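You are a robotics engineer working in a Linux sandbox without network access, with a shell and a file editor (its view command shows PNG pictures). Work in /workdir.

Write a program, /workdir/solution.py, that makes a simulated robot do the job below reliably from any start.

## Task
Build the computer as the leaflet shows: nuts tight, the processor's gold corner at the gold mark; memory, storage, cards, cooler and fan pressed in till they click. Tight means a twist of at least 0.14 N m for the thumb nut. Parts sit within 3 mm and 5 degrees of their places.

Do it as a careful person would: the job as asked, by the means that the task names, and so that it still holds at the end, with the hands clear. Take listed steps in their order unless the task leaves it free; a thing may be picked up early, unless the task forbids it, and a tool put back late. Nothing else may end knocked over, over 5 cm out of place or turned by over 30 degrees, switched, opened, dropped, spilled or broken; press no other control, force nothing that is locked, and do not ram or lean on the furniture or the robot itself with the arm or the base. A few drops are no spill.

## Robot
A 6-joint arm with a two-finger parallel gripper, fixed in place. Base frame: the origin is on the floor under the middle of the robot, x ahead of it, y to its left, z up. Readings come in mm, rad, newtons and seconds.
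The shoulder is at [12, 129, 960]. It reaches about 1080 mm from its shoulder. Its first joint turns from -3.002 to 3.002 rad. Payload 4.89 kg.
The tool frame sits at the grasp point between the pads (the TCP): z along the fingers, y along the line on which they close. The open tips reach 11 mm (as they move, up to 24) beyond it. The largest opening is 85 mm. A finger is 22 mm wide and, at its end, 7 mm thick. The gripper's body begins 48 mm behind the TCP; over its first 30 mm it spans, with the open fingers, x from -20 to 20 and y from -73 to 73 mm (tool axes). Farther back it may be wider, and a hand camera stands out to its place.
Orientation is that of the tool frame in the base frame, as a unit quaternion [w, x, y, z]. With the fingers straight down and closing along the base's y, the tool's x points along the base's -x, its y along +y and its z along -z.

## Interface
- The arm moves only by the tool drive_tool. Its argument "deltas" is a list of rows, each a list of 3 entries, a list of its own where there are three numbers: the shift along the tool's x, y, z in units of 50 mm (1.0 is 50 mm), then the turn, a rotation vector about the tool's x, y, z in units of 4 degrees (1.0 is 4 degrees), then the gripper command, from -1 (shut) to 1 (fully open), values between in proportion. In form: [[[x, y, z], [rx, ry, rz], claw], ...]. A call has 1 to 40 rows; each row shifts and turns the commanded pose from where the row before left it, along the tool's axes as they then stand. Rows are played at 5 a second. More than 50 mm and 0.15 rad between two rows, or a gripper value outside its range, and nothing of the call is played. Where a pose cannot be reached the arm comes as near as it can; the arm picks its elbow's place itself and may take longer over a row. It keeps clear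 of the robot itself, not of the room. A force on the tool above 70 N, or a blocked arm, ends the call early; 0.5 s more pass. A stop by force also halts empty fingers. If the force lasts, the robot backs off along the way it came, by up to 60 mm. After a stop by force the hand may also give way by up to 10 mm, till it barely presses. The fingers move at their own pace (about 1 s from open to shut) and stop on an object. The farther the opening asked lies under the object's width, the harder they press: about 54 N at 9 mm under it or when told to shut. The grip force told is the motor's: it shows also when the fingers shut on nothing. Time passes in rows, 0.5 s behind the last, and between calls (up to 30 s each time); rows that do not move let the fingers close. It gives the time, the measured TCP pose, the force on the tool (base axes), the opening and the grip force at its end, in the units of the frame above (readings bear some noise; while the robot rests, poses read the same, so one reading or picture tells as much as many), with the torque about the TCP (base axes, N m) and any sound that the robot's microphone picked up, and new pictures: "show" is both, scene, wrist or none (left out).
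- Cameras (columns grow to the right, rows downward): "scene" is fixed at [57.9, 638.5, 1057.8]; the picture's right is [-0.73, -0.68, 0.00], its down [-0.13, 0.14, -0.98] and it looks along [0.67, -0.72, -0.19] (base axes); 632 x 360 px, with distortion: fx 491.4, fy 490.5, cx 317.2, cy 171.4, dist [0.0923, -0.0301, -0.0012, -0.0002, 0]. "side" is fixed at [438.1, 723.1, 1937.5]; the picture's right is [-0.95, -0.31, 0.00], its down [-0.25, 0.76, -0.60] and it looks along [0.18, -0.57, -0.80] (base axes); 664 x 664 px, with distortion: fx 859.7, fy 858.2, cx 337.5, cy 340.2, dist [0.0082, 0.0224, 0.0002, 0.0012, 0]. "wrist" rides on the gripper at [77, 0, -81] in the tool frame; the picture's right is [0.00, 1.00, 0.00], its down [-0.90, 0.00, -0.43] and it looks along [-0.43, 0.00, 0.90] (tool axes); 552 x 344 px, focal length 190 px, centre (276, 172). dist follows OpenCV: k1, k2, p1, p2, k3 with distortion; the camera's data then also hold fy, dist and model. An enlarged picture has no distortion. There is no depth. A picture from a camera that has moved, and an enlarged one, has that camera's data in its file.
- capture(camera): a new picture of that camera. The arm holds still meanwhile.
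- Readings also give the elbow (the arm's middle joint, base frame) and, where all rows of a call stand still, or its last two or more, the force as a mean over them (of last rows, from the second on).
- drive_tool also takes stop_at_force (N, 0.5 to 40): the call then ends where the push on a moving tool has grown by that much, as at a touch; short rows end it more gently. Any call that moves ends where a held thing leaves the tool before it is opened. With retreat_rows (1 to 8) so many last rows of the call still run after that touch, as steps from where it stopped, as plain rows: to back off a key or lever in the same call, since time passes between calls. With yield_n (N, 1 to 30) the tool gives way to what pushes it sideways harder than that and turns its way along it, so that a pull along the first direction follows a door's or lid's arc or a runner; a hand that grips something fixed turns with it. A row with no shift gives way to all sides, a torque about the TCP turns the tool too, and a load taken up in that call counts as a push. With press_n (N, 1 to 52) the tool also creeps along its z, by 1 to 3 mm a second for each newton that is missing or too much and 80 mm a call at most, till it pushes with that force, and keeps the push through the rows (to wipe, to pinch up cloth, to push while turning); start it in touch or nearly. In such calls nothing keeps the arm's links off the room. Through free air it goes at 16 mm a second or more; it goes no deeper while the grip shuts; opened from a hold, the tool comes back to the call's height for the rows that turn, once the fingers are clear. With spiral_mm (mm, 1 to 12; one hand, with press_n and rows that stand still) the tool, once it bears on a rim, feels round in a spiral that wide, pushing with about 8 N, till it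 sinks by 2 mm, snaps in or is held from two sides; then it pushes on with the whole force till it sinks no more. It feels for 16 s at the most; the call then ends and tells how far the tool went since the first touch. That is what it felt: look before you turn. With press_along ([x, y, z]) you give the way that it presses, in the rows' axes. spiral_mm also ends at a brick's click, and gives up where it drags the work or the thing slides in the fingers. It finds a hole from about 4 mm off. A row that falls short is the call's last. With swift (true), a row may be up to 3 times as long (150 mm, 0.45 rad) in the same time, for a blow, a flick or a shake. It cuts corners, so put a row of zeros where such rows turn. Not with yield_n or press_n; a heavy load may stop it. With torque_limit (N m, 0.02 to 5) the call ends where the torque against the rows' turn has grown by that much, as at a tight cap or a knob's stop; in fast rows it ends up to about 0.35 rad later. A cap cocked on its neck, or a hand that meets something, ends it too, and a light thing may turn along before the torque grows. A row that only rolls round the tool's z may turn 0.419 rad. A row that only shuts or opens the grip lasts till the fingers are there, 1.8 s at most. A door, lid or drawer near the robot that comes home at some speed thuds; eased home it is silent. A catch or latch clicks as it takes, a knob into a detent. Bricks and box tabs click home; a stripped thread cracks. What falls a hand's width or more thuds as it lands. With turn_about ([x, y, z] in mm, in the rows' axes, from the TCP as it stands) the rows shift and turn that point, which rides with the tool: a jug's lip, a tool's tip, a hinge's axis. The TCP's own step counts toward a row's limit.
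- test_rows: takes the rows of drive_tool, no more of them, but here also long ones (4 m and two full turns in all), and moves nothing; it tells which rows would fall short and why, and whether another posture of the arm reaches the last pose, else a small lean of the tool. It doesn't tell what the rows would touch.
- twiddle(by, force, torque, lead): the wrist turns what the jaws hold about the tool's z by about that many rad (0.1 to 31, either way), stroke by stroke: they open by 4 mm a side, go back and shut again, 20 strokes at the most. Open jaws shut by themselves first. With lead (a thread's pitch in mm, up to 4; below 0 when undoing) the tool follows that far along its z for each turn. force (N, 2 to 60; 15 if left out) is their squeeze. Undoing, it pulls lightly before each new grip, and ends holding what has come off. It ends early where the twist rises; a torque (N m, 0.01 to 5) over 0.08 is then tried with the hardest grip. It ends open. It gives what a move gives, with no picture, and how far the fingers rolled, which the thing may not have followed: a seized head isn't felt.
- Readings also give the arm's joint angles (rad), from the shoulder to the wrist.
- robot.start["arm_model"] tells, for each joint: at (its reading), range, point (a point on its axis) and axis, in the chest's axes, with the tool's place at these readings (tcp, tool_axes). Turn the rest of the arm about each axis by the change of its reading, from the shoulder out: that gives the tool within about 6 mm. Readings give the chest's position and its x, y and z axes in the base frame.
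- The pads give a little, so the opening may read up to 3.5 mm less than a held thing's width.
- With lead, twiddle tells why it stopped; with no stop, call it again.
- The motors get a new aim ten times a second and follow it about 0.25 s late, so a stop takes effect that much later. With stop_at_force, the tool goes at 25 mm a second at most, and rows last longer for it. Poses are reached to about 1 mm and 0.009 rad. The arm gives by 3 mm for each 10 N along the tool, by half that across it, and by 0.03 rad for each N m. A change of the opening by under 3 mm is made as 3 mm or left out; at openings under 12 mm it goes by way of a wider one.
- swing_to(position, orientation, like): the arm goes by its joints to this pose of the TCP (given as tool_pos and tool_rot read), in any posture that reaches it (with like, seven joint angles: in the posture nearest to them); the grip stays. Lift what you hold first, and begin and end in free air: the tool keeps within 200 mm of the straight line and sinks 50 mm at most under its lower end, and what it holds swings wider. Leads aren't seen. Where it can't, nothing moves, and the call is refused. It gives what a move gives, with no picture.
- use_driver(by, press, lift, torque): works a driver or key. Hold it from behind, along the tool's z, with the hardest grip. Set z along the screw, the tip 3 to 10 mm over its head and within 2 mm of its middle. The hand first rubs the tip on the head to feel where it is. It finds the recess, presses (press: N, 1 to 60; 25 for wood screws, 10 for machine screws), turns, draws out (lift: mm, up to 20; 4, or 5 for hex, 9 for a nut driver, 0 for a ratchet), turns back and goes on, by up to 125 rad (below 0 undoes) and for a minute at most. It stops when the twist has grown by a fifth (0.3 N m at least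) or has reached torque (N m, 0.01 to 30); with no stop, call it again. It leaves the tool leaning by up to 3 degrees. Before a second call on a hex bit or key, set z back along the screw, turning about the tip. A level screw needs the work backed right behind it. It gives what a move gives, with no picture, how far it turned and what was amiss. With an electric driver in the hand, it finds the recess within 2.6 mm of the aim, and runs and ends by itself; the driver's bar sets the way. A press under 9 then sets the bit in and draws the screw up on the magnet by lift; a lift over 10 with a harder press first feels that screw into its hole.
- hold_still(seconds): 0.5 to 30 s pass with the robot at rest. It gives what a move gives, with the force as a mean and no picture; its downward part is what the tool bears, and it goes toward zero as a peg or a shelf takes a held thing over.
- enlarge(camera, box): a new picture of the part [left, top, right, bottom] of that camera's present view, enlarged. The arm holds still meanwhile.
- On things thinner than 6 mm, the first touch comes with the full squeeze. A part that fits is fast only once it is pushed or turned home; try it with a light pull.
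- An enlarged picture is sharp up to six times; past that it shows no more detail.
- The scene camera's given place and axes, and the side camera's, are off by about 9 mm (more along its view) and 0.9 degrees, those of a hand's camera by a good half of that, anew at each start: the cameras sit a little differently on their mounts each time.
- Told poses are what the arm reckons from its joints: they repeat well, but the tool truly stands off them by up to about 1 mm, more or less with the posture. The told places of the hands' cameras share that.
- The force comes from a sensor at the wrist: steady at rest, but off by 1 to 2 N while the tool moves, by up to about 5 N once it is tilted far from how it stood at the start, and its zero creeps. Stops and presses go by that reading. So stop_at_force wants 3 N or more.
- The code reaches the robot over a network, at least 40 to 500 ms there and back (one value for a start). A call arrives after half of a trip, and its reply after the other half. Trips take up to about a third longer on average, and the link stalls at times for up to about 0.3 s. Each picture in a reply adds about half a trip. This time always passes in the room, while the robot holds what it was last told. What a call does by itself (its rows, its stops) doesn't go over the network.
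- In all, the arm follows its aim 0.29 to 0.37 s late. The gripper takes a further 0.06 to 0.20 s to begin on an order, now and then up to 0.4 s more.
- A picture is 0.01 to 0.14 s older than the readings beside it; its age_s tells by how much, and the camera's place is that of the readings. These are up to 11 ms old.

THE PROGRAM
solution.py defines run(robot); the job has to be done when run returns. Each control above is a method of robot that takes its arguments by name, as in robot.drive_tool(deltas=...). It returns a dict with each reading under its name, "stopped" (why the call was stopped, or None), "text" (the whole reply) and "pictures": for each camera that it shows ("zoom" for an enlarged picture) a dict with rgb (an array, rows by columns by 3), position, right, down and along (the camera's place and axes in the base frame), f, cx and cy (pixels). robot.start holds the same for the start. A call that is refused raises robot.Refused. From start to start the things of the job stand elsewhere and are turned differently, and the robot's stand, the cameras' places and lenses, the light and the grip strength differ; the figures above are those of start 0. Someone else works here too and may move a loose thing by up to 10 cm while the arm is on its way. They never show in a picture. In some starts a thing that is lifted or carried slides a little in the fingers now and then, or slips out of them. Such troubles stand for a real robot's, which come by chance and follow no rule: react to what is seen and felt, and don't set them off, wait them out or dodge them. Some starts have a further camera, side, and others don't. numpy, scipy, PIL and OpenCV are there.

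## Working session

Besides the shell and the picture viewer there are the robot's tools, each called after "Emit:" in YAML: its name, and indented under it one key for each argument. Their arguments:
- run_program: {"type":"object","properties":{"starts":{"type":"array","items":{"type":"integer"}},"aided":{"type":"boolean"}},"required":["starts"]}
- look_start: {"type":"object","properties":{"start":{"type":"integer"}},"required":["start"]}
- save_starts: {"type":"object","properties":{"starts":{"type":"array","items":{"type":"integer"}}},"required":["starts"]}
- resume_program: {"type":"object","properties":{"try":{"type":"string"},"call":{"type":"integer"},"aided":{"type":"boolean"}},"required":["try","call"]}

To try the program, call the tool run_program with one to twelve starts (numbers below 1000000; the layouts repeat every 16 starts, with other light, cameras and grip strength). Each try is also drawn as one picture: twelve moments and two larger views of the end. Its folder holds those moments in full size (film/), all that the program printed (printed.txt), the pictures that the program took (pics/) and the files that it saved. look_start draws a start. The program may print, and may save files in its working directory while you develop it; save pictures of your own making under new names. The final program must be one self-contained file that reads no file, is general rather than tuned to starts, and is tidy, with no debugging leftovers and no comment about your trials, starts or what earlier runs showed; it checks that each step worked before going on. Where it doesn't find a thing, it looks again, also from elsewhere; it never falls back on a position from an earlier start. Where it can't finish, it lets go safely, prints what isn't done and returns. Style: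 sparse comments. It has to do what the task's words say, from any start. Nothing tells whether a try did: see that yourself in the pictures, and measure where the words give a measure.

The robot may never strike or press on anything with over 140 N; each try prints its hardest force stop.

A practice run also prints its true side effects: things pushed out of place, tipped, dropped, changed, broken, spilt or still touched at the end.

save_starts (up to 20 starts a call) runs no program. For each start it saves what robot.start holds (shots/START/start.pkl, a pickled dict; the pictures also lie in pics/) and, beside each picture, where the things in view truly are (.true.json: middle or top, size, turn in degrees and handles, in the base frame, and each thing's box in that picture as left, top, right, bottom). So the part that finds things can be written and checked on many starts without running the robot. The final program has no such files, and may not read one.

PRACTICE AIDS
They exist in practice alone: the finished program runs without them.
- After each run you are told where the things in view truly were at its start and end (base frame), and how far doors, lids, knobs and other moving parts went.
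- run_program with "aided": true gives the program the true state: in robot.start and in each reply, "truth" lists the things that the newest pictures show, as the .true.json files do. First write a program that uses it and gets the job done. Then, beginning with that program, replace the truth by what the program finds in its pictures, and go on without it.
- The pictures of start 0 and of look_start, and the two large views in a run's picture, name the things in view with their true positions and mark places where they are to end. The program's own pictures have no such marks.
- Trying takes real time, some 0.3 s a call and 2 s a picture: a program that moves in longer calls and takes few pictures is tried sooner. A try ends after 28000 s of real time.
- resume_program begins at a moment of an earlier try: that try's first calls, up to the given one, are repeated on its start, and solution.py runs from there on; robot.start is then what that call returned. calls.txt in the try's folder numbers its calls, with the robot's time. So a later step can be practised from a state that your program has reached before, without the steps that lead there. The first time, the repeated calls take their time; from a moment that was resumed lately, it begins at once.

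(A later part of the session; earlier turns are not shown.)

```bash
cd /workdir && cat src/c_parts.py src/d_arm.py
```

```text
# ---------------------------------------------------------------- the parts

STUDS = [(-99, -94), (99, -94), (99, 94), (-99, 94)]
TRAY_HEIGHT, STUD_TOP, SPACER_HEIGHT, BOARD_TOP, PAD_HEIGHT = 10.0, 27.0, 14.0, 1.6, 12.0
BAY, DRIVE_SLOT = (152.5, 0), (207.6, 0)
SOCKET, STORAGE_FRAME, LONG_SLOT, SHORT_SLOT = (-20, 35), (-25, -31.2), (-29.8, -56.3), (-39.9, -97.3)
MEMORY_SLOTS = [(50.3, 25.8), (75.3, 25.8)]


def tray_shape():
    s = Shape(3).rect(-117.5, 226.6, -113, 113, 0).solid(-117.5, 226.6, -113, 113, -TRAY_HEIGHT, 0)
    for x, y in STUDS:
        s.rod(x, y, 1, STUD_TOP - 2, 2.4).solid(x - 2, x + 2, y - 2, y + 2, 0, STUD_TOP)
    s.paint(PALE, (-80, 0, 80), (-90, 0, 90), 0).paint(DARK, (202.3, 213), (-40, -15, 15, 40), 18)
    return s.walls(*BAY, 20.7, 75.6, 2.9, 0, 16).walls(*DRIVE_SLOT, 4.1, 50.6, 2.5, 0, 18)


def rack_shape():
    s = Shape(3).rect(-95, 95, -85, 85, 0).solid(-95, 95, -85, 85, -3, 0)
    return s.paint(BLUE, (-85, -40, 0, 40, 85), (-80, -48, -5, 40), 0)


def leaflet_shape():
    s = Shape(6).rect(-210, 210, 0, 310, 0).solid(-215, 215, -2, 325, -6, 0)
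    return s.paint(PALE, (-206, 206), (20, 60, 120), 0).paint(PALE, np.linspace(-200, 200, 7), 4, 0)


def board_shape():
    s = Shape().rect(-110, 110, -105, 105, BOARD_TOP).solid(-110, 110, -105, 105, 0, BOARD_TOP)
    for x, y in STUDS:
        s.circle((x, y, BOARD_TOP), 3.1)
    s.box(-109.1, -85.3, -44.7, 54.3, BOARD_TOP, 30.7).box(94.3, 105.4, -30, 30, BOARD_TOP, 15.1)
    s.box(36.3, 66, -92.3, -82.3, BOARD_TOP, 9)
    x, y = SOCKET
    s.box(x - 22.6, x + 22.6, y - 26.9, y + 26.9, BOARD_TOP, 4.2).rect(x - 17.1, x + 17.1, y - 20.6, y + 20.6, 4.7)
    s.rect(x - 5, x + 5, y - 6.1, y + 6.1, 4.7)
    for side in (-1, 1):
        s.box(*sorted((x + 19.3 * side, x + 22 * side)), y - 25.7, y + 25.7, 4.2, 6.6, foot=False)
        for end in (y - 25.7, y + 23):
            s.box(*sorted((x + 11.3 * side, x + 19.3 * side)), end, end + 2.7, 4.2, 6.6, foot=False)
        post = x + 34 * side
        s.drum(post, y, BOARD_TOP, 15, 4.9).rod(post, y, 15, 24, 2.5).solid(post - 2, post + 2, y - 2, y + 2, 15, 26)
    for k in range(8):
        s.circle((-74, 72 - 11 * k, 9.1), 2.9).solid(-76.3, -71.7, 69.7 - 11 * k, 74.3 - 11 * k, BOARD_TOP, 9.1)
    s.walls(*STORAGE_FRAME, 40.5, 11.5, 2, BOARD_TOP, 4)
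    s.walls(*LONG_SLOT, 42.5, 1.3, 2.5, BOARD_TOP, 7.8).walls(*SHORT_SLOT, 10.4, 1.2, 2.4, BOARD_TOP, 7.8)
    for slot in MEMORY_SLOTS:
        s.walls(*slot, 1.1, 64.3, 2.5, BOARD_TOP, 8.1)
    s.paint(GOLD, (x - 11, x + 11), (y - 14, y + 14), 4.7).paint(PALE, 100, (-20, 0, 20), 15.1)
    return s.paint(GREEN, (-70, 30, 90), (-75, -48, 100), BOARD_TOP)


def ring_shape(radius, height, bore, colour):
    s = Shape(1).drum(0, 0, 0, height, radius).circle((0, 0, height), bore)
    top, side = 0.35 * (radius + bore), 0.71 * radius
    return s.paint(colour, (-top, top), (-top, top), height).paint(colour, (-side, side), (-side, side), (5, 10))


def processor_shape():
    s = Shape(1).box(-18.6, 18.6, -22.5, 22.5, 0, 1.2).box(-15.5, 15.5, -18.2, 18.2, 1.2, 4.2)
    return s.paint(GREEN, (-12, 0, 12), (-20.6, 20.6), 1.2).paint(GOLD, (-13.5, -12), (-16, -14.5), 4.2)


def pad_shape():
    return Shape(1.5).box(-28, 28, -30.2, 30.2, 0, 1.8).paint(BLUE, (-25, 25), (-27, 0, 27), 1.8)


def storage_shape():
    s = Shape(2.5).box(-39.9, 39.9, -10.9, 10.9, 0, 6).paint(COPPER, (-35, -12, 12, 35), (-6, -2, 2, 6), 14)
    for y in range(-10, 11, 4):
        s.box(-39.9, 39.9, y - 1, y + 1, 6, 14, foot=False)
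    return s


def memory_shape():
    s = Shape(1.5).box(-66.3, 66.3, -2.8, 2.8, 7, 35.5).box(-50, 50, -3.1, 3.1, 29.5, 36)
    s.paint(PALE, (-40, -20, 20, 40), 0, 36).paint(BLUE, (-58, 58), 0, 35.5).paint(BLUE, (-40, 40), (-2.8, 2.8), 20)
    return s.box(-64, 64, -0.7, 0.7, 0, 7)


def cooler_shape():
    s = Shape().box(-20, 20, -22, 22, 0, 5.8).box(-42, 42, -9, 9, 5.8, 8.7).box(-20, 20, -41.4, 41.4, 31.3, 105)
    s.box(20, 48.9, -43, 43, 26.8, 29.8).solid(-11, 11, -20, 20, 8.7, 31.3)
    for side in (-1, 1):
        s.circle((34 * side, 0, 5.8), 3.1).circle((34 * side, 0, 8.7), 3.1)
        s.box(20, 48.9, *sorted((40.5 * side, 43 * side)), 29.8, 64.3, foot=False)
        s.box(46.2, 48.9, *sorted((34.7 * side, 40.5 * side)), 29.8, 64.3, foot=False)
        s.circle((9, 28.5 * side, 105), 3).circle((-9, 28.5 * side, 105), 3)
    s.paint(COPPER, (-12, 0, 12), (-22, 22), 3).paint(COPPER, (-12, 12), (-14, 14), 0)
    s.paint(COPPER, (-9, 9), (-28.5, 28.5), 105)
    return s.paint(DARK, (27, 42), (-43, 43), (36, 58)).paint(DARK, 35, (-25, 0, 25), (26.8, 29.8))


def fan_shape():
    s = Shape().box(-12.5, 12.5, -39.7, 39.7, -39.7, 39.7)
    s.paint(BROWN, (-12.5, 12.5), (-14, 0, 14), (-14, 0, 14)).paint(PALE, (-12.5, 12.5), (-35, 35), (-35, 35))
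    s.paint(PALE, 0, (-25, 25), (-39.7, 39.7)).paint(PALE, 0, (-39.7, 39.7), (-25, 25))
    return s.circle((-12.5, 0, 0), 37.7, Y, Z).circle((12.5, 0, 0), 37.7, Y, Z)


def graphics_shape():
    s = Shape(1.5).box(-50, 85, -0.8, 0.8, 8, 68).box(-44.5, 81.5, -15.5, -0.8, 10, 68).rect(-40, 78, -15.4, -3, 68.2)
    s.paint(COPPER, (-30, 0, 30, 70), -9, 68.2).paint(DARK, (-40, 18, 77), -15.5, (16, 58))
    return s.box(-52, -50, -17.2, 1.5, 8, 77).box(-42, 42, -0.8, 0.8, 0, 8)


def network_shape():
    s = Shape(1).box(-35, 25, -0.8, 0.8, 8, 58).box(-20, 15, -3.8, -0.8, 25, 53)
    s.paint(RED, (-28, 20), (-0.8, 0.8), (20, 35, 50))
    return s.box(-37, -35, -5.8, 1.8, 8, 70).box(-10, 10, -0.8, 0.8, 0, 8)


def drive_shape():
    s = Shape(1.5).box(-49.8, 49.8, -3.5, 3.5, 0, 69.7)
    for y in (-3.5, 3.5):
        s.loop([(-35.3, y, 24.7), (35.3, y, 24.7), (35.3, y, 61.5), (-35.3, y, 61.5)])
    return s.paint(GOLD, (-25, 0, 25), (-3.5, 3.5), 57).paint(DARK, (-43, 43), (-3.5, 3.5), (30, 60))


def supply_shape():
    s = Shape().box(-19.7, 19.7, -74.8, 74.8, 0, 81.7).paint(DARK, (-12, 12), (-65, -22, 22, 65), 81.7)
    return s.paint(DARK, (-19.7, 19.7), (-65, 65), (15, 70)).paint(DARK, 0, (-74.8, 74.8), (15, 70))


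UPRIGHT = np.eye(4)
COOLER_SIDES = [turn(Y, -0.045) @ turn(X, side * 90 * DEG) for side in (-1, 1)]
RACK_PLACES = {'memory stick 1': (0, -68, 0), 'memory stick 2': (0, -28, 0), 'network card': (-65, 18, 0),
               'graphics card': (-15, 73, 0), 'drive': (40, 18, 0)}


class Part:
    """A thing on the bench. Each rest is a way it may lie: its turn, the point whose colour (cue) gives it away,
    and how far that point may be from the patch of colour. Fold is its symmetry about the vertical, 0 if round."""

    def __init__(self, name, shape, cue, area, rests, fold):
        self.name, self.shape, self.cue, self.area, self.rests, self.fold = name, shape, cue, area, rests, fold
        self.kind = name.rstrip(' 1234')
        self.T, self.fixed = None, False
        self.alike = [turn(Z, a) for a in np.linspace(0, 2 * np.pi, fold or 18, endpoint=False)]
        if name == 'fan':
            self.alike = [half @ turn(X, k * np.pi / 2) for half in self.alike for k in range(4)]


def make_parts():
    parts = [
        Part('tray', tray_shape(), BLACK, (1100, 6000), [(UPRIGHT, (*DRIVE_SLOT, 10), 12)], 1),
        Part('rack', rack_shape(), BLUE, (15000, 60000), [(UPRIGHT, (0, 0, 0), 40)], 1),
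        Part('mainboard', board_shape(), GOLD, (700, 3000), [(UPRIGHT, (*SOCKET, 4.7), 6)], 1),
        Part('pad', pad_shape(), BLUE, (300, 8000), [(UPRIGHT, (0, 0, 2), 14)], 2),
        Part('processor', processor_shape(), GOLD, (15, 150), [(UPRIGHT, (-12.5, -15, 4.2), 5)], 1),
        Part('storage module', storage_shape(), COPPER, (900, 5000), [(UPRIGHT, (0, 0, 9), 14)], 2),
        Part('fan', fan_shape(), BROWN, (400, 8000),
             [(turn(Y, 90 * DEG), (-10, 0, 0), 16), (UPRIGHT, (0, 0, 0), 24)], 2),
        Part('power supply', supply_shape(), BLACK, (3000, 45000), [(UPRIGHT, (0, 0, 50), 50)], 2),
        Part('memory stick 1', memory_shape(), BLUE, (2000, 8000), [], 2),
        Part('memory stick 2', memory_shape(), BLUE, (2000, 8000), [], 2),
        Part('network card', network_shape(), RED, (1500, 5000), [], 1),
        Part('graphics card', graphics_shape(), COPPER, (500, 5000), [], 1),
        Part('drive', drive_shape(), GOLD, (300, 2000), [], 2)]
    for k in range(1, 5):
        parts += [Part(f'nut {k}', ring_shape(10.2, 15, 2.6, RED), RED, (120, 1100), [(UPRIGHT, (0, 0, 9), 8)], 0),
                  Part(f'spacer {k}', ring_shape(6.4, SPACER_HEIGHT, 3, GOLD), GOLD, (40, 600),
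                       [(UPRIGHT, (0, 0, 8), 6)], 0)]
    parts.append(Part('cooler', cooler_shape(), COPPER, (15, 4000),
                      [(side, (0, 0, 10), 22) for side in COOLER_SIDES]
                      + [(UPRIGHT, (9, 28.5, 105), 6), (UPRIGHT, (0, 0, 8), 22)], 1))
    return {part.name: part for part in parts}


class Seat:
    """Where a part belongs on its base, how far above that it meets its guides, and whether it must click."""

    def __init__(self, name, base, T, depth, clicks=False):
        self.name, self.base, self.T, self.depth, self.clicks = name, base, T, depth, clicks


def make_seats():
    """In the order of the leaflet."""
    across, board_level = 90 * DEG, SPACER_HEIGHT + BOARD_TOP
    seats = [Seat(f'spacer {k}', 'tray', shift(*stud), STUD_TOP) for k, stud in enumerate(STUDS, 1)]
    seats.append(Seat('mainboard', 'tray', shift(z=SPACER_HEIGHT), STUD_TOP - SPACER_HEIGHT))
    seats += [Seat(f'nut {k}', 'tray', shift(*stud, board_level), STUD_TOP - board_level)
              for k, stud in enumerate(STUDS, 1)]
    seats.append(Seat('storage module', 'mainboard', shift(*STORAGE_FRAME, BOARD_TOP), 2.4, True))
    seats.append(Seat('processor', 'mainboard', shift(*SOCKET, 4.6), 2.0))
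    seats += [Seat(f'memory stick {k}', 'mainboard', flat(*slot, BOARD_TOP, across), 6.5, True)
              for k, slot in enumerate(MEMORY_SLOTS, 1)]
    return seats + [
        Seat('cooler', 'mainboard', shift(*SOCKET, 8.8), 11.4, True),
        Seat('fan', 'cooler', shift(33.3, 0, 69.5), 34.5, True),
        Seat('network card', 'mainboard', shift(*SHORT_SLOT, BOARD_TOP), 6.2, True),
        Seat('graphics card', 'mainboard', shift(*LONG_SLOT, BOARD_TOP), 6.2, True),
        Seat('drive', 'tray', flat(*DRIVE_SLOT, 0, across), 18.0, True),
        Seat('power supply', 'tray', shift(*BAY), 16.0)]
# ---------------------------------------------------------------- the arm

CAMERA = pose((77.1, 0, -81.7), [[0, -0.90288, -0.42989], [1, 0, 0], [0, -0.42989, 0.90288]])
PICTURE, FOCAL = np.array([552.0, 344.0]), 190.0
DOWN = pose(rotation=np.diag([-1.0, 1, -1]))
SHOULDER = np.array([60.0, 0, 960])
UPPER_ARM, FOREARM, WRIST_SIDE, WRIST_AHEAD, WRIST_TO_TCP = 425.0, 392.0, 134.0, 100.0, 242.0
FULL_OPEN = 85.0


def hand(yaw, tilt=0.0):
    """The tool's turn with the camera looking toward yaw and the fingers leaning that way by tilt."""
    return turn(Z, yaw) @ turn(Y, -tilt) @ DOWN


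def bearing(point):
    return np.arctan2(point[1] - SHOULDER[1], point[0] - SHOULDER[0])


def tip_reach(width):
    return np.interp(width, (0, 15, 25, 40, 55, 70, 85.3), (24.3, 24.6, 24.3, 23.0, 20.4, 16.5, 11.1))


@functools.lru_cache(None)
def hand_shape(width):
    s, half, tip = Shape(), width / 2, tip_reach(width)
    bent = 0.8 * (1 - width / FULL_OPEN)
    knuckle = 37 + 31.5 * np.cos(bent) + 4 * np.sin(bent), -93 + 31.5 * np.sin(bent) - 4 * np.cos(bent)
    joint = half + 32, tip - 49
    middle = (joint[0] + knuckle[0]) / 2, (joint[1] + knuckle[1]) / 2
    for x, inner, outer, back, front in (
            (6, half, half + 7.3, tip - 38, tip), (9.3, half, half + 7.3, tip - 38, tip - 1.7),
            (11, half, half + 7.3, tip - 38, tip - 5), (7.5, half + 7, half + 14.5, tip - 42, tip - 6),
            (14, half + 1, half + 20, tip - 50, tip - 37), (19.5, half + 1, joint[0], tip - 60, tip - 42)):
        s.solid(-x, x, inner, outer, back, front).solid(-x, x, -outer, -inner, back, front)
    for y, back, front in ((max(joint[0], middle[0]), middle[1], -48),
                           (max(knuckle[0], middle[0]), knuckle[1] - 7, min(middle[1] + 5, -48))):
        s.solid(-20, 20, -y, y, back, front)
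    s.solid(-39, 39, -28, 28, -290, -88).solid(-28, 28, -42, 42, -290, -70)
    return s.solid(-57, -28, -25, 25, -135, -80)


CAMERA_BODY = Shape().solid(63, 102, -17, 17, -123, -77).solid(30, 70, -8, 8, -138, -105)


def posture(T):
    """Joint angles, spare reach, and the elbow and wrist points for a tool pose; None if out of reach."""
    z = T[:3, 2]
    wrist = T[:3, 3] - WRIST_TO_TCP * z - SHOULDER
    radius = np.hypot(*wrist[:2])
    if radius < 2 * WRIST_SIDE:
        return None
    pan = np.arctan2(wrist[1], wrist[0]) - np.arcsin(WRIST_SIDE / radius)
    out, left = np.array([np.cos(pan), np.sin(pan), 0]), np.array([-np.sin(pan), np.cos(pan), 0])
    if abs(z @ left) > 0.93:
        return None
    ahead = unit(cross(z, left))
    inner = wrist - WRIST_AHEAD * ahead - WRIST_SIDE * left
    span = np.linalg.norm(inner)
    spare = UPPER_ARM + FOREARM - span
    if spare < 1 or span < 200:
        return None
    bend = np.arccos((span ** 2 - UPPER_ARM ** 2 - FOREARM ** 2) / (2 * UPPER_ARM * FOREARM))
    lift = np.arctan2(inner @ out, inner[2]) - np.arctan2(FOREARM * np.sin(bend), UPPER_ARM + FOREARM * np.cos(bend))
    pitch = lift + bend + np.arctan2(ahead[2], ahead @ out)
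    roll = np.arctan2(T[:3, 1] @ ahead, T[:3, 1] @ cross(ahead, z))
    if not -0.6 < pitch < 4.2:
        return None
    elbow = UPPER_ARM * (np.sin(lift) * out + np.cos(lift) * Z)
    joints = np.array([pan, lift, bend, pitch, np.arccos(z @ left), roll])
    return joints, spare, SHOULDER + np.array([elbow, inner, inner + WRIST_SIDE * left, wrist])


def tool_pose(joints):
    pan, lift, bend, pitch, swing, roll = joints
    out, left = np.array([np.cos(pan), np.sin(pan), 0]), np.array([-np.sin(pan), np.cos(pan), 0])
    upper, fore = (np.sin(a) * out + np.cos(a) * Z for a in (lift, lift + bend))
    ahead = np.cos(pitch - lift - bend) * out + np.sin(pitch - lift - bend) * Z
    z = np.cos(swing) * left + np.sin(swing) * cross(left, ahead)
    y = np.sin(roll) * ahead + np.cos(roll) * cross(ahead, z)
    wrist = SHOULDER + UPPER_ARM * upper + FOREARM * fore + WRIST_SIDE * left + WRIST_AHEAD * ahead
    return pose(wrist + WRIST_TO_TCP * z, np.stack([cross(y, z), y, z], 1))


def reachable(T, spare=4.0):
    found = posture(T)
    return found is not None and found[1] >= spare and abs(found[0][5]) < 2.95


def between(A, B, step=44.0, angle=0.13):
    """Poses on the straight line from A to B, without A."""
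    distance, turned = gap(A, B)
    count = max(1, int(np.ceil(max(distance / step, turned / angle))))
    return [blend(A, B, t) for t in np.arange(1, count + 1) / count]


def polyline(*poses, step=44.0, angle=0.13):
    return [T for A, B in zip(poses, poses[1:]) if not np.allclose(A, B) for T in between(A, B, step, angle)]


def sweep(A, B):
    """Poses from A to B with all joints turning evenly."""
    a, b = posture(A)[0], posture(B)[0]
    coarse = [tool_pose(a + t * (b - a)) for t in np.linspace(0, 1, 7)]
    count = max(1, int(np.ceil(6 * max(np.max(np.divide(gap(P, Q), (44, 0.13))) for P, Q in zip(coarse, coarse[1:])))))
    return [tool_pose(a + t * (b - a)) for t in np.arange(1, count + 1) / count]


def lifted(T, height, least=0):
    """T raised by height, and drawn in toward the robot by least, or as far as its reach needs."""
    inward = -unit((T[:3, 3] - SHOULDER) * (1, 1, 0))
    for pull in range(least, 300, 4):
        up = shift(*(inward * pull + Z * height)) @ T
        found = posture(up)
        if found is not None and found[1] >= 3:
            return up
    return None


def robot_boxes(T, width):
    points = posture(T)[2]
    links = []
        along = unit(b - a)
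        across = unit(cross(along, (0.1, 0.2, 1)))
        links.append([(a + b) / 2, along, across, cross(along, across), (np.linalg.norm(b - a) / 2 + 45, 48, 48)])
    return np.concatenate([hand_shape(round(width)).boxes(T), CAMERA_BODY.boxes(T), links])


def clearance(A, B, most=30.0):
    """A lower bound of the distance between two sets of boxes, negative where they overlap."""
    offset = B[None, :, 0] - A[:, None, 0]
    outside = np.maximum(np.abs(np.einsum('abk,bjk->abj', offset, B[:, 1:4])) - B[:, 4], 0)
    i, j = np.nonzero(np.linalg.norm(outside, axis=2) < most + np.linalg.norm(A[:, 4], axis=1)[:, None])
    if not len(i):
        return most
    a, b = A[i, 1:4], B[j, 1:4]
    crossed = np.cross(a[:, :, None], b[:, None]).reshape(-1, 9, 3)
    axes = np.concatenate([a, b, crossed / (np.linalg.norm(crossed, axis=2, keepdims=True) + 1e-9)], 1)
    spans = np.concatenate([a * A[i, 4, :, None], b * B[j, 4, :, None]], 1)
    apart = np.abs(axes @ offset[i, j, :, None])[..., 0] - np.abs(axes @ spans.transpose(0, 2, 1)).sum(2)
    return min(most, np.where(np.abs(axes).sum(2) > 0.5, apart, -np.inf).max(1).min())


class Arm:
    """Tracks the commanded pose (aim) beside the measured one (at)."""

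    def __init__(self, robot):
        self.robot = robot
        self.mount, self.white = np.eye(4), np.ones(3)
        self.clicks, self.settled = 0, 1
        self.read(robot.start)
        self.aim = self.at.copy()
        self.opening = FULL_OPEN if self.width > 80 else 0.0 if self.grip_force > 10 else self.width

    def read(self, reply):
        w, x, y, z = reply['tool_rot']
        self.at = pose(reply['tool_pos'], Rotation.from_quat([x, y, z, w]).as_matrix())
        self.width, self.text, self.stopped = reply['width'], reply['text'], reply['stopped']
        self.force = np.array(reply.get('mean force', reply['ft_force']))
        self.torque, self.grip_force = np.array(reply['wrist_torque']), reply['grip_force']
        self.clicks += any('heard' in line and 'click' in line for line in self.text.splitlines())

    def play(self, path, **options):
        """Drives through the poses; False if something stopped it."""
        for first in range(0, len(path), 40):
            part = [self.aim] + path[first:first + 40]
            steps = [as_six(inv(A) @ B) for A, B in zip(part, part[1:])]
            claw = float(np.clip(2 * self.opening / FULL_OPEN - 1, -1, 1))
            rows = [[(s[:3] / 50).tolist(), (s[3:] / (4 * DEG)).tolist(), claw] for s in steps]
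            self.read(self.robot.drive_tool(deltas=rows, **options))
            log('play', self, part, options)  # dev
            self.aim = part[-1]
            if self.stopped or 'out of reach' in self.text or 'press_n' in options:
                self.aim, self.settled = self.at.copy(), 0
                if "on the row's line" in self.text:
                    fine = [T for A, B in zip(part, part[1:]) for T in between(A, B, 0.2, 0.002)]
                    self.aim = min(fine, key=lambda T: np.dot(gap(T, self.at), (1, 30)))
                return False
        return True

    def line(self, *targets, step=44.0, angle=0.13, rest=0, **options):
        return self.play(polyline(self.aim, *targets, step=step, angle=angle) + [targets[-1]] * rest, **options)

    def glide(self, path):
        """A move through free air that ends at rest. Where it ends tells what the arm truly aims at."""
        if not self.play(path + path[-1:]):
            raise Failed('the arm was stopped on its way')
        self.settled = min(self.settled + 1, 4)
        self.aim = blend(self.aim, self.at, 1 / self.settled)

    def move(self, *targets, step=44.0):
        self.glide(polyline(self.aim, *targets, step=step) or [self.aim])

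    def press(self, force, rows=5, **options):
        """Pushes straight down with that force."""
        self.play([self.aim] * rows, press_n=force, press_along=(-self.aim[2, :3]).tolist(), **options)

    def grip(self, opening):
        self.opening = float(np.clip(opening, 0, FULL_OPEN))
        self.play([self.aim] * 2)

    def look(self, zoom=1.0, at=(276, 172)):
        """A picture from the hand's camera, enlarged about a pixel."""
        if zoom <= 1.02:
            picture = self.robot.capture(camera='wrist')['pictures']['wrist']
        else:
            half = PICTURE / 2 / zoom
            at = np.clip(at, half, PICTURE - half)
            picture = self.robot.enlarge(camera='wrist', box=np.r_[at - half, at + half].tolist())['pictures']['zoom']
        view = View(picture, self.at, self.width, self.mount, self.white)
        log('look', self, view)  # dev
        return view

    def look_at(self, points, margin=8.0):
        """A picture enlarged to hold these points with a margin around them."""
        local = apply(inv(self.at @ CAMERA @ self.mount), points)
        depth = np.maximum(local[:, 2:], 20)
        uv, border = FOCAL * local[:, :2] / depth + PICTURE / 2, FOCAL * margin / depth
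        low, high = np.maximum((uv - border).min(0), 0), np.minimum((uv + border).max(0), PICTURE)
        return self.look(min(5, *(PICTURE / np.maximum(high - low, 1))), (low + high) / 2)
```

```bash
cd /workdir && cat src/e_bench.py src/f_grips.py
```

```text
# ---------------------------------------------------------------- what stands where

DESK_GUESS = 740.0
ROOM = (Shape().solid(-1500, 540, -265, 600, -100, -TRAY_HEIGHT).solid(535, 640, -900, 600, -100, 1500)
        .solid(-900, -470, 5, 95, -TRAY_HEIGHT, 35))
LEAFLET_LEAN = turn(X, 62 * DEG)


class Bench:
    """The parts with their poses, as far as they are known, and the search for them in pictures."""

    def __init__(self):
        self.parts = make_parts()
        self.tray, self.rack, self.board = (self.parts[name] for name in ('tray', 'rack', 'mainboard'))
        self.tray.fixed = self.rack.fixed = True
        self.scenery = []

    @property
    def desk(self):
        return DESK_GUESS if self.tray.T is None else self.tray.T[2, 3] - TRAY_HEIGHT

    def loose(self):
        return [part for part in self.parts.values() if not part.fixed]

    def others(self, *without):
        return self.scenery + [(p.shape, p.T) for p in self.parts.values() if p.T is not None and p not in without]

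    def obstacles(self, *without):
        room = [] if self.tray.T is None else [(ROOM, self.tray.T)]
        floor = Shape().solid(-2000, 2000, -2000, 2000, 0, self.desk - (0 if not room else 60))
        return np.concatenate([shape.boxes(T) for shape, T in self.others(*without) + room + [(floor, np.eye(4))]])

    def on_desk(self, point):
        if self.tray.T is None:
            return np.hypot(*point[:2]) < 1300
        x, y, _ = apply(inv(self.tray.T), point)
        return -620 < x < 540 and -300 < y < 330

    def free_places(self, part):
        """Poses in which the part could be stood on the desk, with costs, the nearest first."""
        if not part.rests or not part.fold:
            return
        corners = part.shape.corners(UPRIGHT)
        middle = (corners.min(0) + corners.max(0)) / 2
        standing = shift(-middle[0], -middle[1], -corners[:, 2].min())
        now = apply(part.T, middle)
        spots = apply(self.tray.T, [(x, y, -TRAY_HEIGHT) for x in range(-440, 500, 20) for y in range(-230, 120, 20)])
        options = [(np.linalg.norm((spot - now)[:2]) / 100 + abs(k) / 12, spot, k * 15 * DEG)
                   for spot in spots for k in range(-11, 13)]
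        others = np.concatenate([shape.boxes(T) for shape, T in self.others(part)])
        yaw, offered = yaw_of(part.T), []
        for cost, spot, turned in sorted(options, key=lambda option: option[0]):
            T = flat(*spot, yaw + turned) @ standing
            x, y, _ = apply(inv(self.tray.T) @ T, corners).T
            if x.min() < -460 or x.max() > 510 or y.min() < -255:
                continue
            if not any(gap(T, other)[0] < 50 and gap(T, other)[1] < 0.1 for other in offered):
                if clearance(part.shape.boxes(T), others, 10) >= 10:
                    offered.append(T)
                    yield T, cost
                    if len(offered) > 150:
                        return

    def guesses(self, part, views, level):
        """Rough poses and search frames, one for each rest and each unexplained patch of the part's colour."""
        grounds = self.tray, self.rack, self.board, self.parts['pad']
        standing, all_others = self.others(part, *grounds), self.others(part)
        for rest, anchor, span in part.rests:
            height = apply(rest, anchor)[2] - part.shape.corners(rest)[:, 2].min()
            tried = []
            for view in views:
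                for middle in view.blobs(part.cue, level + height, *part.area):
                    if not self.on_desk(middle) or any(np.linalg.norm(middle - other) < span for other in tried):
                        continue
                    behind = view.on_level(view.project(middle[None]), level)
                    if not view.blocked(middle[None], all_others)[0] and not view.blocked(behind, standing)[0]:
                        tried.append(middle)
                        yield shift(*middle), shift(*anchor) @ inv(rest), span

    def find(self, part, views, level=None, shape=None, near=None):
        """The best fit of the part anywhere in these views, or None."""
        shape, others = shape or part.shape, self.others(part)
        sectors = 8 // part.fold if part.fold else 1
        rough = []
        for place, frame, span in self.guesses(part, views, self.desk if level is None else level):
            if near is not None and np.linalg.norm((place[:3, 3] - near[0])[:2]) > near[1]:
                continue
            spans, grain = (span, span, 0, 0, 0, np.pi / 8 if part.fold else 0), np.clip(span / 4, 1.5, 5)
            fits = [Fit(shape, place @ turn(Z, k * np.pi / 4) @ inv(frame), views, PLANAR, others, frame)
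                    for k in range(sectors)]
            rough += [(fit.search(spans, grain), grain) for fit in fits]
        best, least = None, 0.45
        for fit, grain in sorted(rough, key=lambda pair: -pair[0].score)[:8]:
            fit.search((grain, grain, 0, 0, 0, 0.08 if part.fold else 0), 1.5).refine((2, 1, 0.5))
            quality = fit.quality()
            say('    cand', part.name, fit.T[:3, 3].round(), round(fit.score, 2), round(fit.support, 2), round(fit.colour_match(), 2), fit.seen, round(quality, 2))  # dev
            if quality > least:
                best, least = fit, quality
        return best

    def find_leaflet(self, views):
        self.scenery = []
        start = self.tray.T @ shift(60, 195, -TRAY_HEIGHT) @ LEAFLET_LEAN
        fit = Fit(leaflet_shape(), start, views, (50, 50, 1e-3, 0.05, 1e-6, 1), self.others(), inv(LEAFLET_LEAN))
        fit.search((140, 65, 0, 0, 0, 0.2), 7).refine((4, 2, 1))
        say('leaflet', as_six(inv(self.tray.T) @ fit.T @ inv(LEAFLET_LEAN)), fit.support, fit.colour_match())  # dev
        self.scenery = [(fit.shape, fit.T if fit.support > 0.5 else start @ fit.frame @ shift(y=-50) @ LEAFLET_LEAN)]

    def find_rack(self, views):
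        stocked = rack_shape()
        for name, place in RACK_PLACES.items():
            stocked.include(self.parts[name].shape, place)
        fit = self.find(self.rack, views, shape=stocked)
        if fit is not None:
            self.rack.T = fit.T
            for name, place in RACK_PLACES.items():
                self.parts[name].T = fit.T @ shift(*place)
        return fit

    def find_loose(self, views):
        """Looks for all that lies on the desk and has no known place."""
        pad = self.parts['pad']
        for part in self.loose():
            if part.T is None:
                fit = self.find_on_pad(views) if part.name == 'processor' and pad.T is not None else None
                fit = fit or self.find(part, views)
                if fit is not None:
                    part.T = fit.T
                say('found', part.name, None if fit is None else (as_six(fit.T), round(fit.quality(), 2)))  # dev

    def find_on_pad(self, views):
        processor, pad = self.parts['processor'], self.parts['pad']
        fits = [Fit(processor.shape, pad.T @ flat(0, 0, PAD_HEIGHT, k * np.pi / 2), views, PLANAR, self.others(processor))
                .search((8, 8, 0, 0, 0, 0.3), 1.5).refine() for k in range(4)]
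        best = max(fits, key=Fit.quality)
        return best if best.quality() > 0.45 else None


# ---------------------------------------------------------------- where to take hold

PAD_DEPTH = 10.0
TILTS = (0, 8, -8, 15, -15, 22, -22, 30, -30)
STEEP = TILTS + (38, -38, 45, -45, 52, -52, 60, -60, 68, -68)


class Grip:
    """The tool's pose in a part's frame, with the fingers' ends around a point."""

    def __init__(self, point, width, gape, yaw, tilt, cost):
        self.point, self.yaw, self.width, self.gape = point, yaw * DEG, width, gape
        self.pads = shift(z=tip_reach(width) - PAD_DEPTH)
        self.T = shift(*point) @ hand(self.yaw, tilt * DEG) @ inv(self.pads)
        self.cost = cost + abs(tilt) / 15
        self.label = (point, yaw, tilt)  # dev

    def opening(self, angle=0.0):
        return min(FULL_OPEN, self.width + self.gape + 30 * abs(angle))


def grips(points, width, gape, yaws=(0,), tilts=TILTS, cost=0.0):
    """Grips at these points, of which the first is the best."""
    return [Grip(point, width, gape, yaw, tilt, cost + np.linalg.norm(np.subtract(point, points[0])) / 20)
            for point in points for yaw in yaws for tilt in tilts]


def make_grips():
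    return {
        'spacer': grips([(0, 0, 13)], 12.8, 12),
        'nut': grips([(0, 0, 13)], 20.4, 12),
        'mainboard': grips([(-97.2, y, 20) for y in (4, -12, 20)], 23.8, 9, (90, -90)),
        'processor': grips([(0, 0, PAD_DEPTH - 1.2)], 45, 8, (0, 180), TILTS[:3]),
        'storage module': grips([(x, 0, 14) for x in (0, 14, -14)], 21.8, 10) + grips([(0, 0, 14)], 79.8, 6, (90,), cost=4),
        'memory stick': grips([(x, 0, 30) for x in (0, 15, -15, 30, -30, 42, -42)], 6.2, 9, (0,), STEEP),
        'graphics card': grips([(x, -7.3, 59) for x in (5, -10, 20, -25, -36)], 16.3, 10, (0, 180), STEEP),
        'network card': grips([(x, -1.5, 44) for x in (-2, -9, 5)], 4.6, 10, (0, 180), STEEP),
        'drive': grips([(x, 0, 58) for x in (0, 15, -15, 30, -30)], 7, 10, (0,), STEEP),
        'power supply': grips([(0, y, 66) for y in (0, 12, -12)], 39.4, 12, (90,), STEEP),
        'cooler': grips([(0, y, 90) for y in (0, 12, -12, 24, -24)], 40, 12, (90, -90), STEEP),
        'fan': grips([(x, 0, 22) for x in (0, 2, -2)], 79.5, 6, (0,), STEEP)}


def strain(tool, width, rise, obstacles):
    """How awkward the pose is for the hand: near the end of its reach, or near other things."""
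    spare, roll = np.inf, 0.0
    for T in (raised(tool, rise), tool, tool @ shift(z=-40)):
        found = posture(T)
        if found is None or found[1] < 4 or abs(found[0][5]) > 2.85:
            return np.inf
        spare, roll = min(spare, found[1]), max(roll, abs(found[0][5]))
    if clearance(robot_boxes(tool, width), obstacles, 1) < -0.5:
        return np.inf
    room = clearance(robot_boxes(raised(tool, 5), width), obstacles, 6)
    return 0.7 * (6 - room) + 0.1 * max(0, 15 - spare) + 0.2 * roll


class Stance:
    """A grip on a part at one of its like poses. Where the arm can't reach a true grip, the jaws may stand askew
    by a little; the part lines up with them as it is lifted."""

    def __init__(self, grip, T, askew=np.zeros(3)):
        self.grip, self.T, self.askew, self.cost = grip, T, askew, np.inf
        self.opening = grip.opening(np.linalg.norm(askew))

    def tool(self):
        point = shift(*apply(self.T, self.grip.point))
        return point @ turn(self.askew) @ inv(point) @ self.T @ self.grip.T


class Planner:
    """Chooses the grip that serves best at both ends of a part's way."""

    def __init__(self, part, choices, obstacles):
        self.part, self.obstacles = part, obstacles
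        own = part.shape.boxes(UPRIGHT)
        self.choices = [grip for grip in sorted(choices, key=lambda grip: grip.cost) if 0.5 < clearance(
            np.r_[hand_shape(round(grip.opening())).boxes(grip.T), CAMERA_BODY.boxes(grip.T)], own, 1)]

    def leeways(self, T, grip):
        """Turns by which the jaws may stand askew, with their costs."""
        axis, angles, rate = Z, range(2, 26, 2) if self.part.name in RACK_PLACES else (), 0.6
        if self.part.kind == 'mainboard':
            axis, angles, rate = (T @ turn(Z, grip.yaw))[:3, 0], (2, 4, 6, 8), 1.0
        return [(np.zeros(3), 0)] + [(axis * side * a * DEG, 1 + rate * a) for a in angles for side in (1, -1)]

    def taking(self, grip, T):
        best = Stance(grip, T)
        for S in self.part.alike:
            for askew, extra in self.leeways(T @ S, grip):
                if extra < best.cost:
                    stance = Stance(grip, T @ S, askew)
                    stance.cost = extra + strain(stance.tool(), stance.opening, 20, self.obstacles)
                    best = min(best, stance, key=lambda stance: stance.cost)
        return best

    def placing(self, grip, T, rise):
        stances = [Stance(grip, T @ S) for S in self.part.alike]
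        for stance in stances:
            stance.cost = strain(stance.tool(), min(stance.opening, grip.width + 5), rise, self.obstacles)
        return min(stances, key=lambda stance: stance.cost)

    def best(self, taking, placing, least=np.inf):
        """The cost and both stances of the best grip."""
        found = least, None, None
        for grip in self.choices:
            if grip.cost < found[0]:
                end = placing(grip)
                if grip.cost + end.cost < found[0]:
                    start = taking(grip)
                    if grip.cost + end.cost + start.cost < found[0]:
                        found = grip.cost + end.cost + start.cost, start, end
        return found

    def plan(self, goal, rise, stops):
        """Stances for taking and placing, and whether they reach the goal or only a stop for a new grip."""
        taking = functools.cache(lambda grip: self.taking(grip, self.part.T))
        placing = functools.cache(lambda grip: self.placing(grip, goal, rise))
        least, start, end = self.best(taking, placing)
        direct, tried = True, 0
        for stop, extra in stops if least > 7 else ():
            if extra + 4 >= least or (tried > 12 and start is not None):
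                break
            onward = self.best(lambda grip: self.taking(grip, stop), placing, least - extra - 4)
            if onward[1] is not None:
                tried += 1
                leg = self.best(taking, lambda grip: self.placing(grip, stop, 20), least - extra - 4 - onward[0])
                if leg[1] is not None:
                    least, start, end, direct = extra + 4 + onward[0] + leg[0], leg[1], leg[2], False
        say('PLAN', self.part.name, start and (start.grip.label, round(np.linalg.norm(start.askew) / DEG)), round(least, 1), direct, tried)  # dev
        if start is None:
            raise Failed(f'found no way to grip the {self.part.name}')
        return start, end, direct
```

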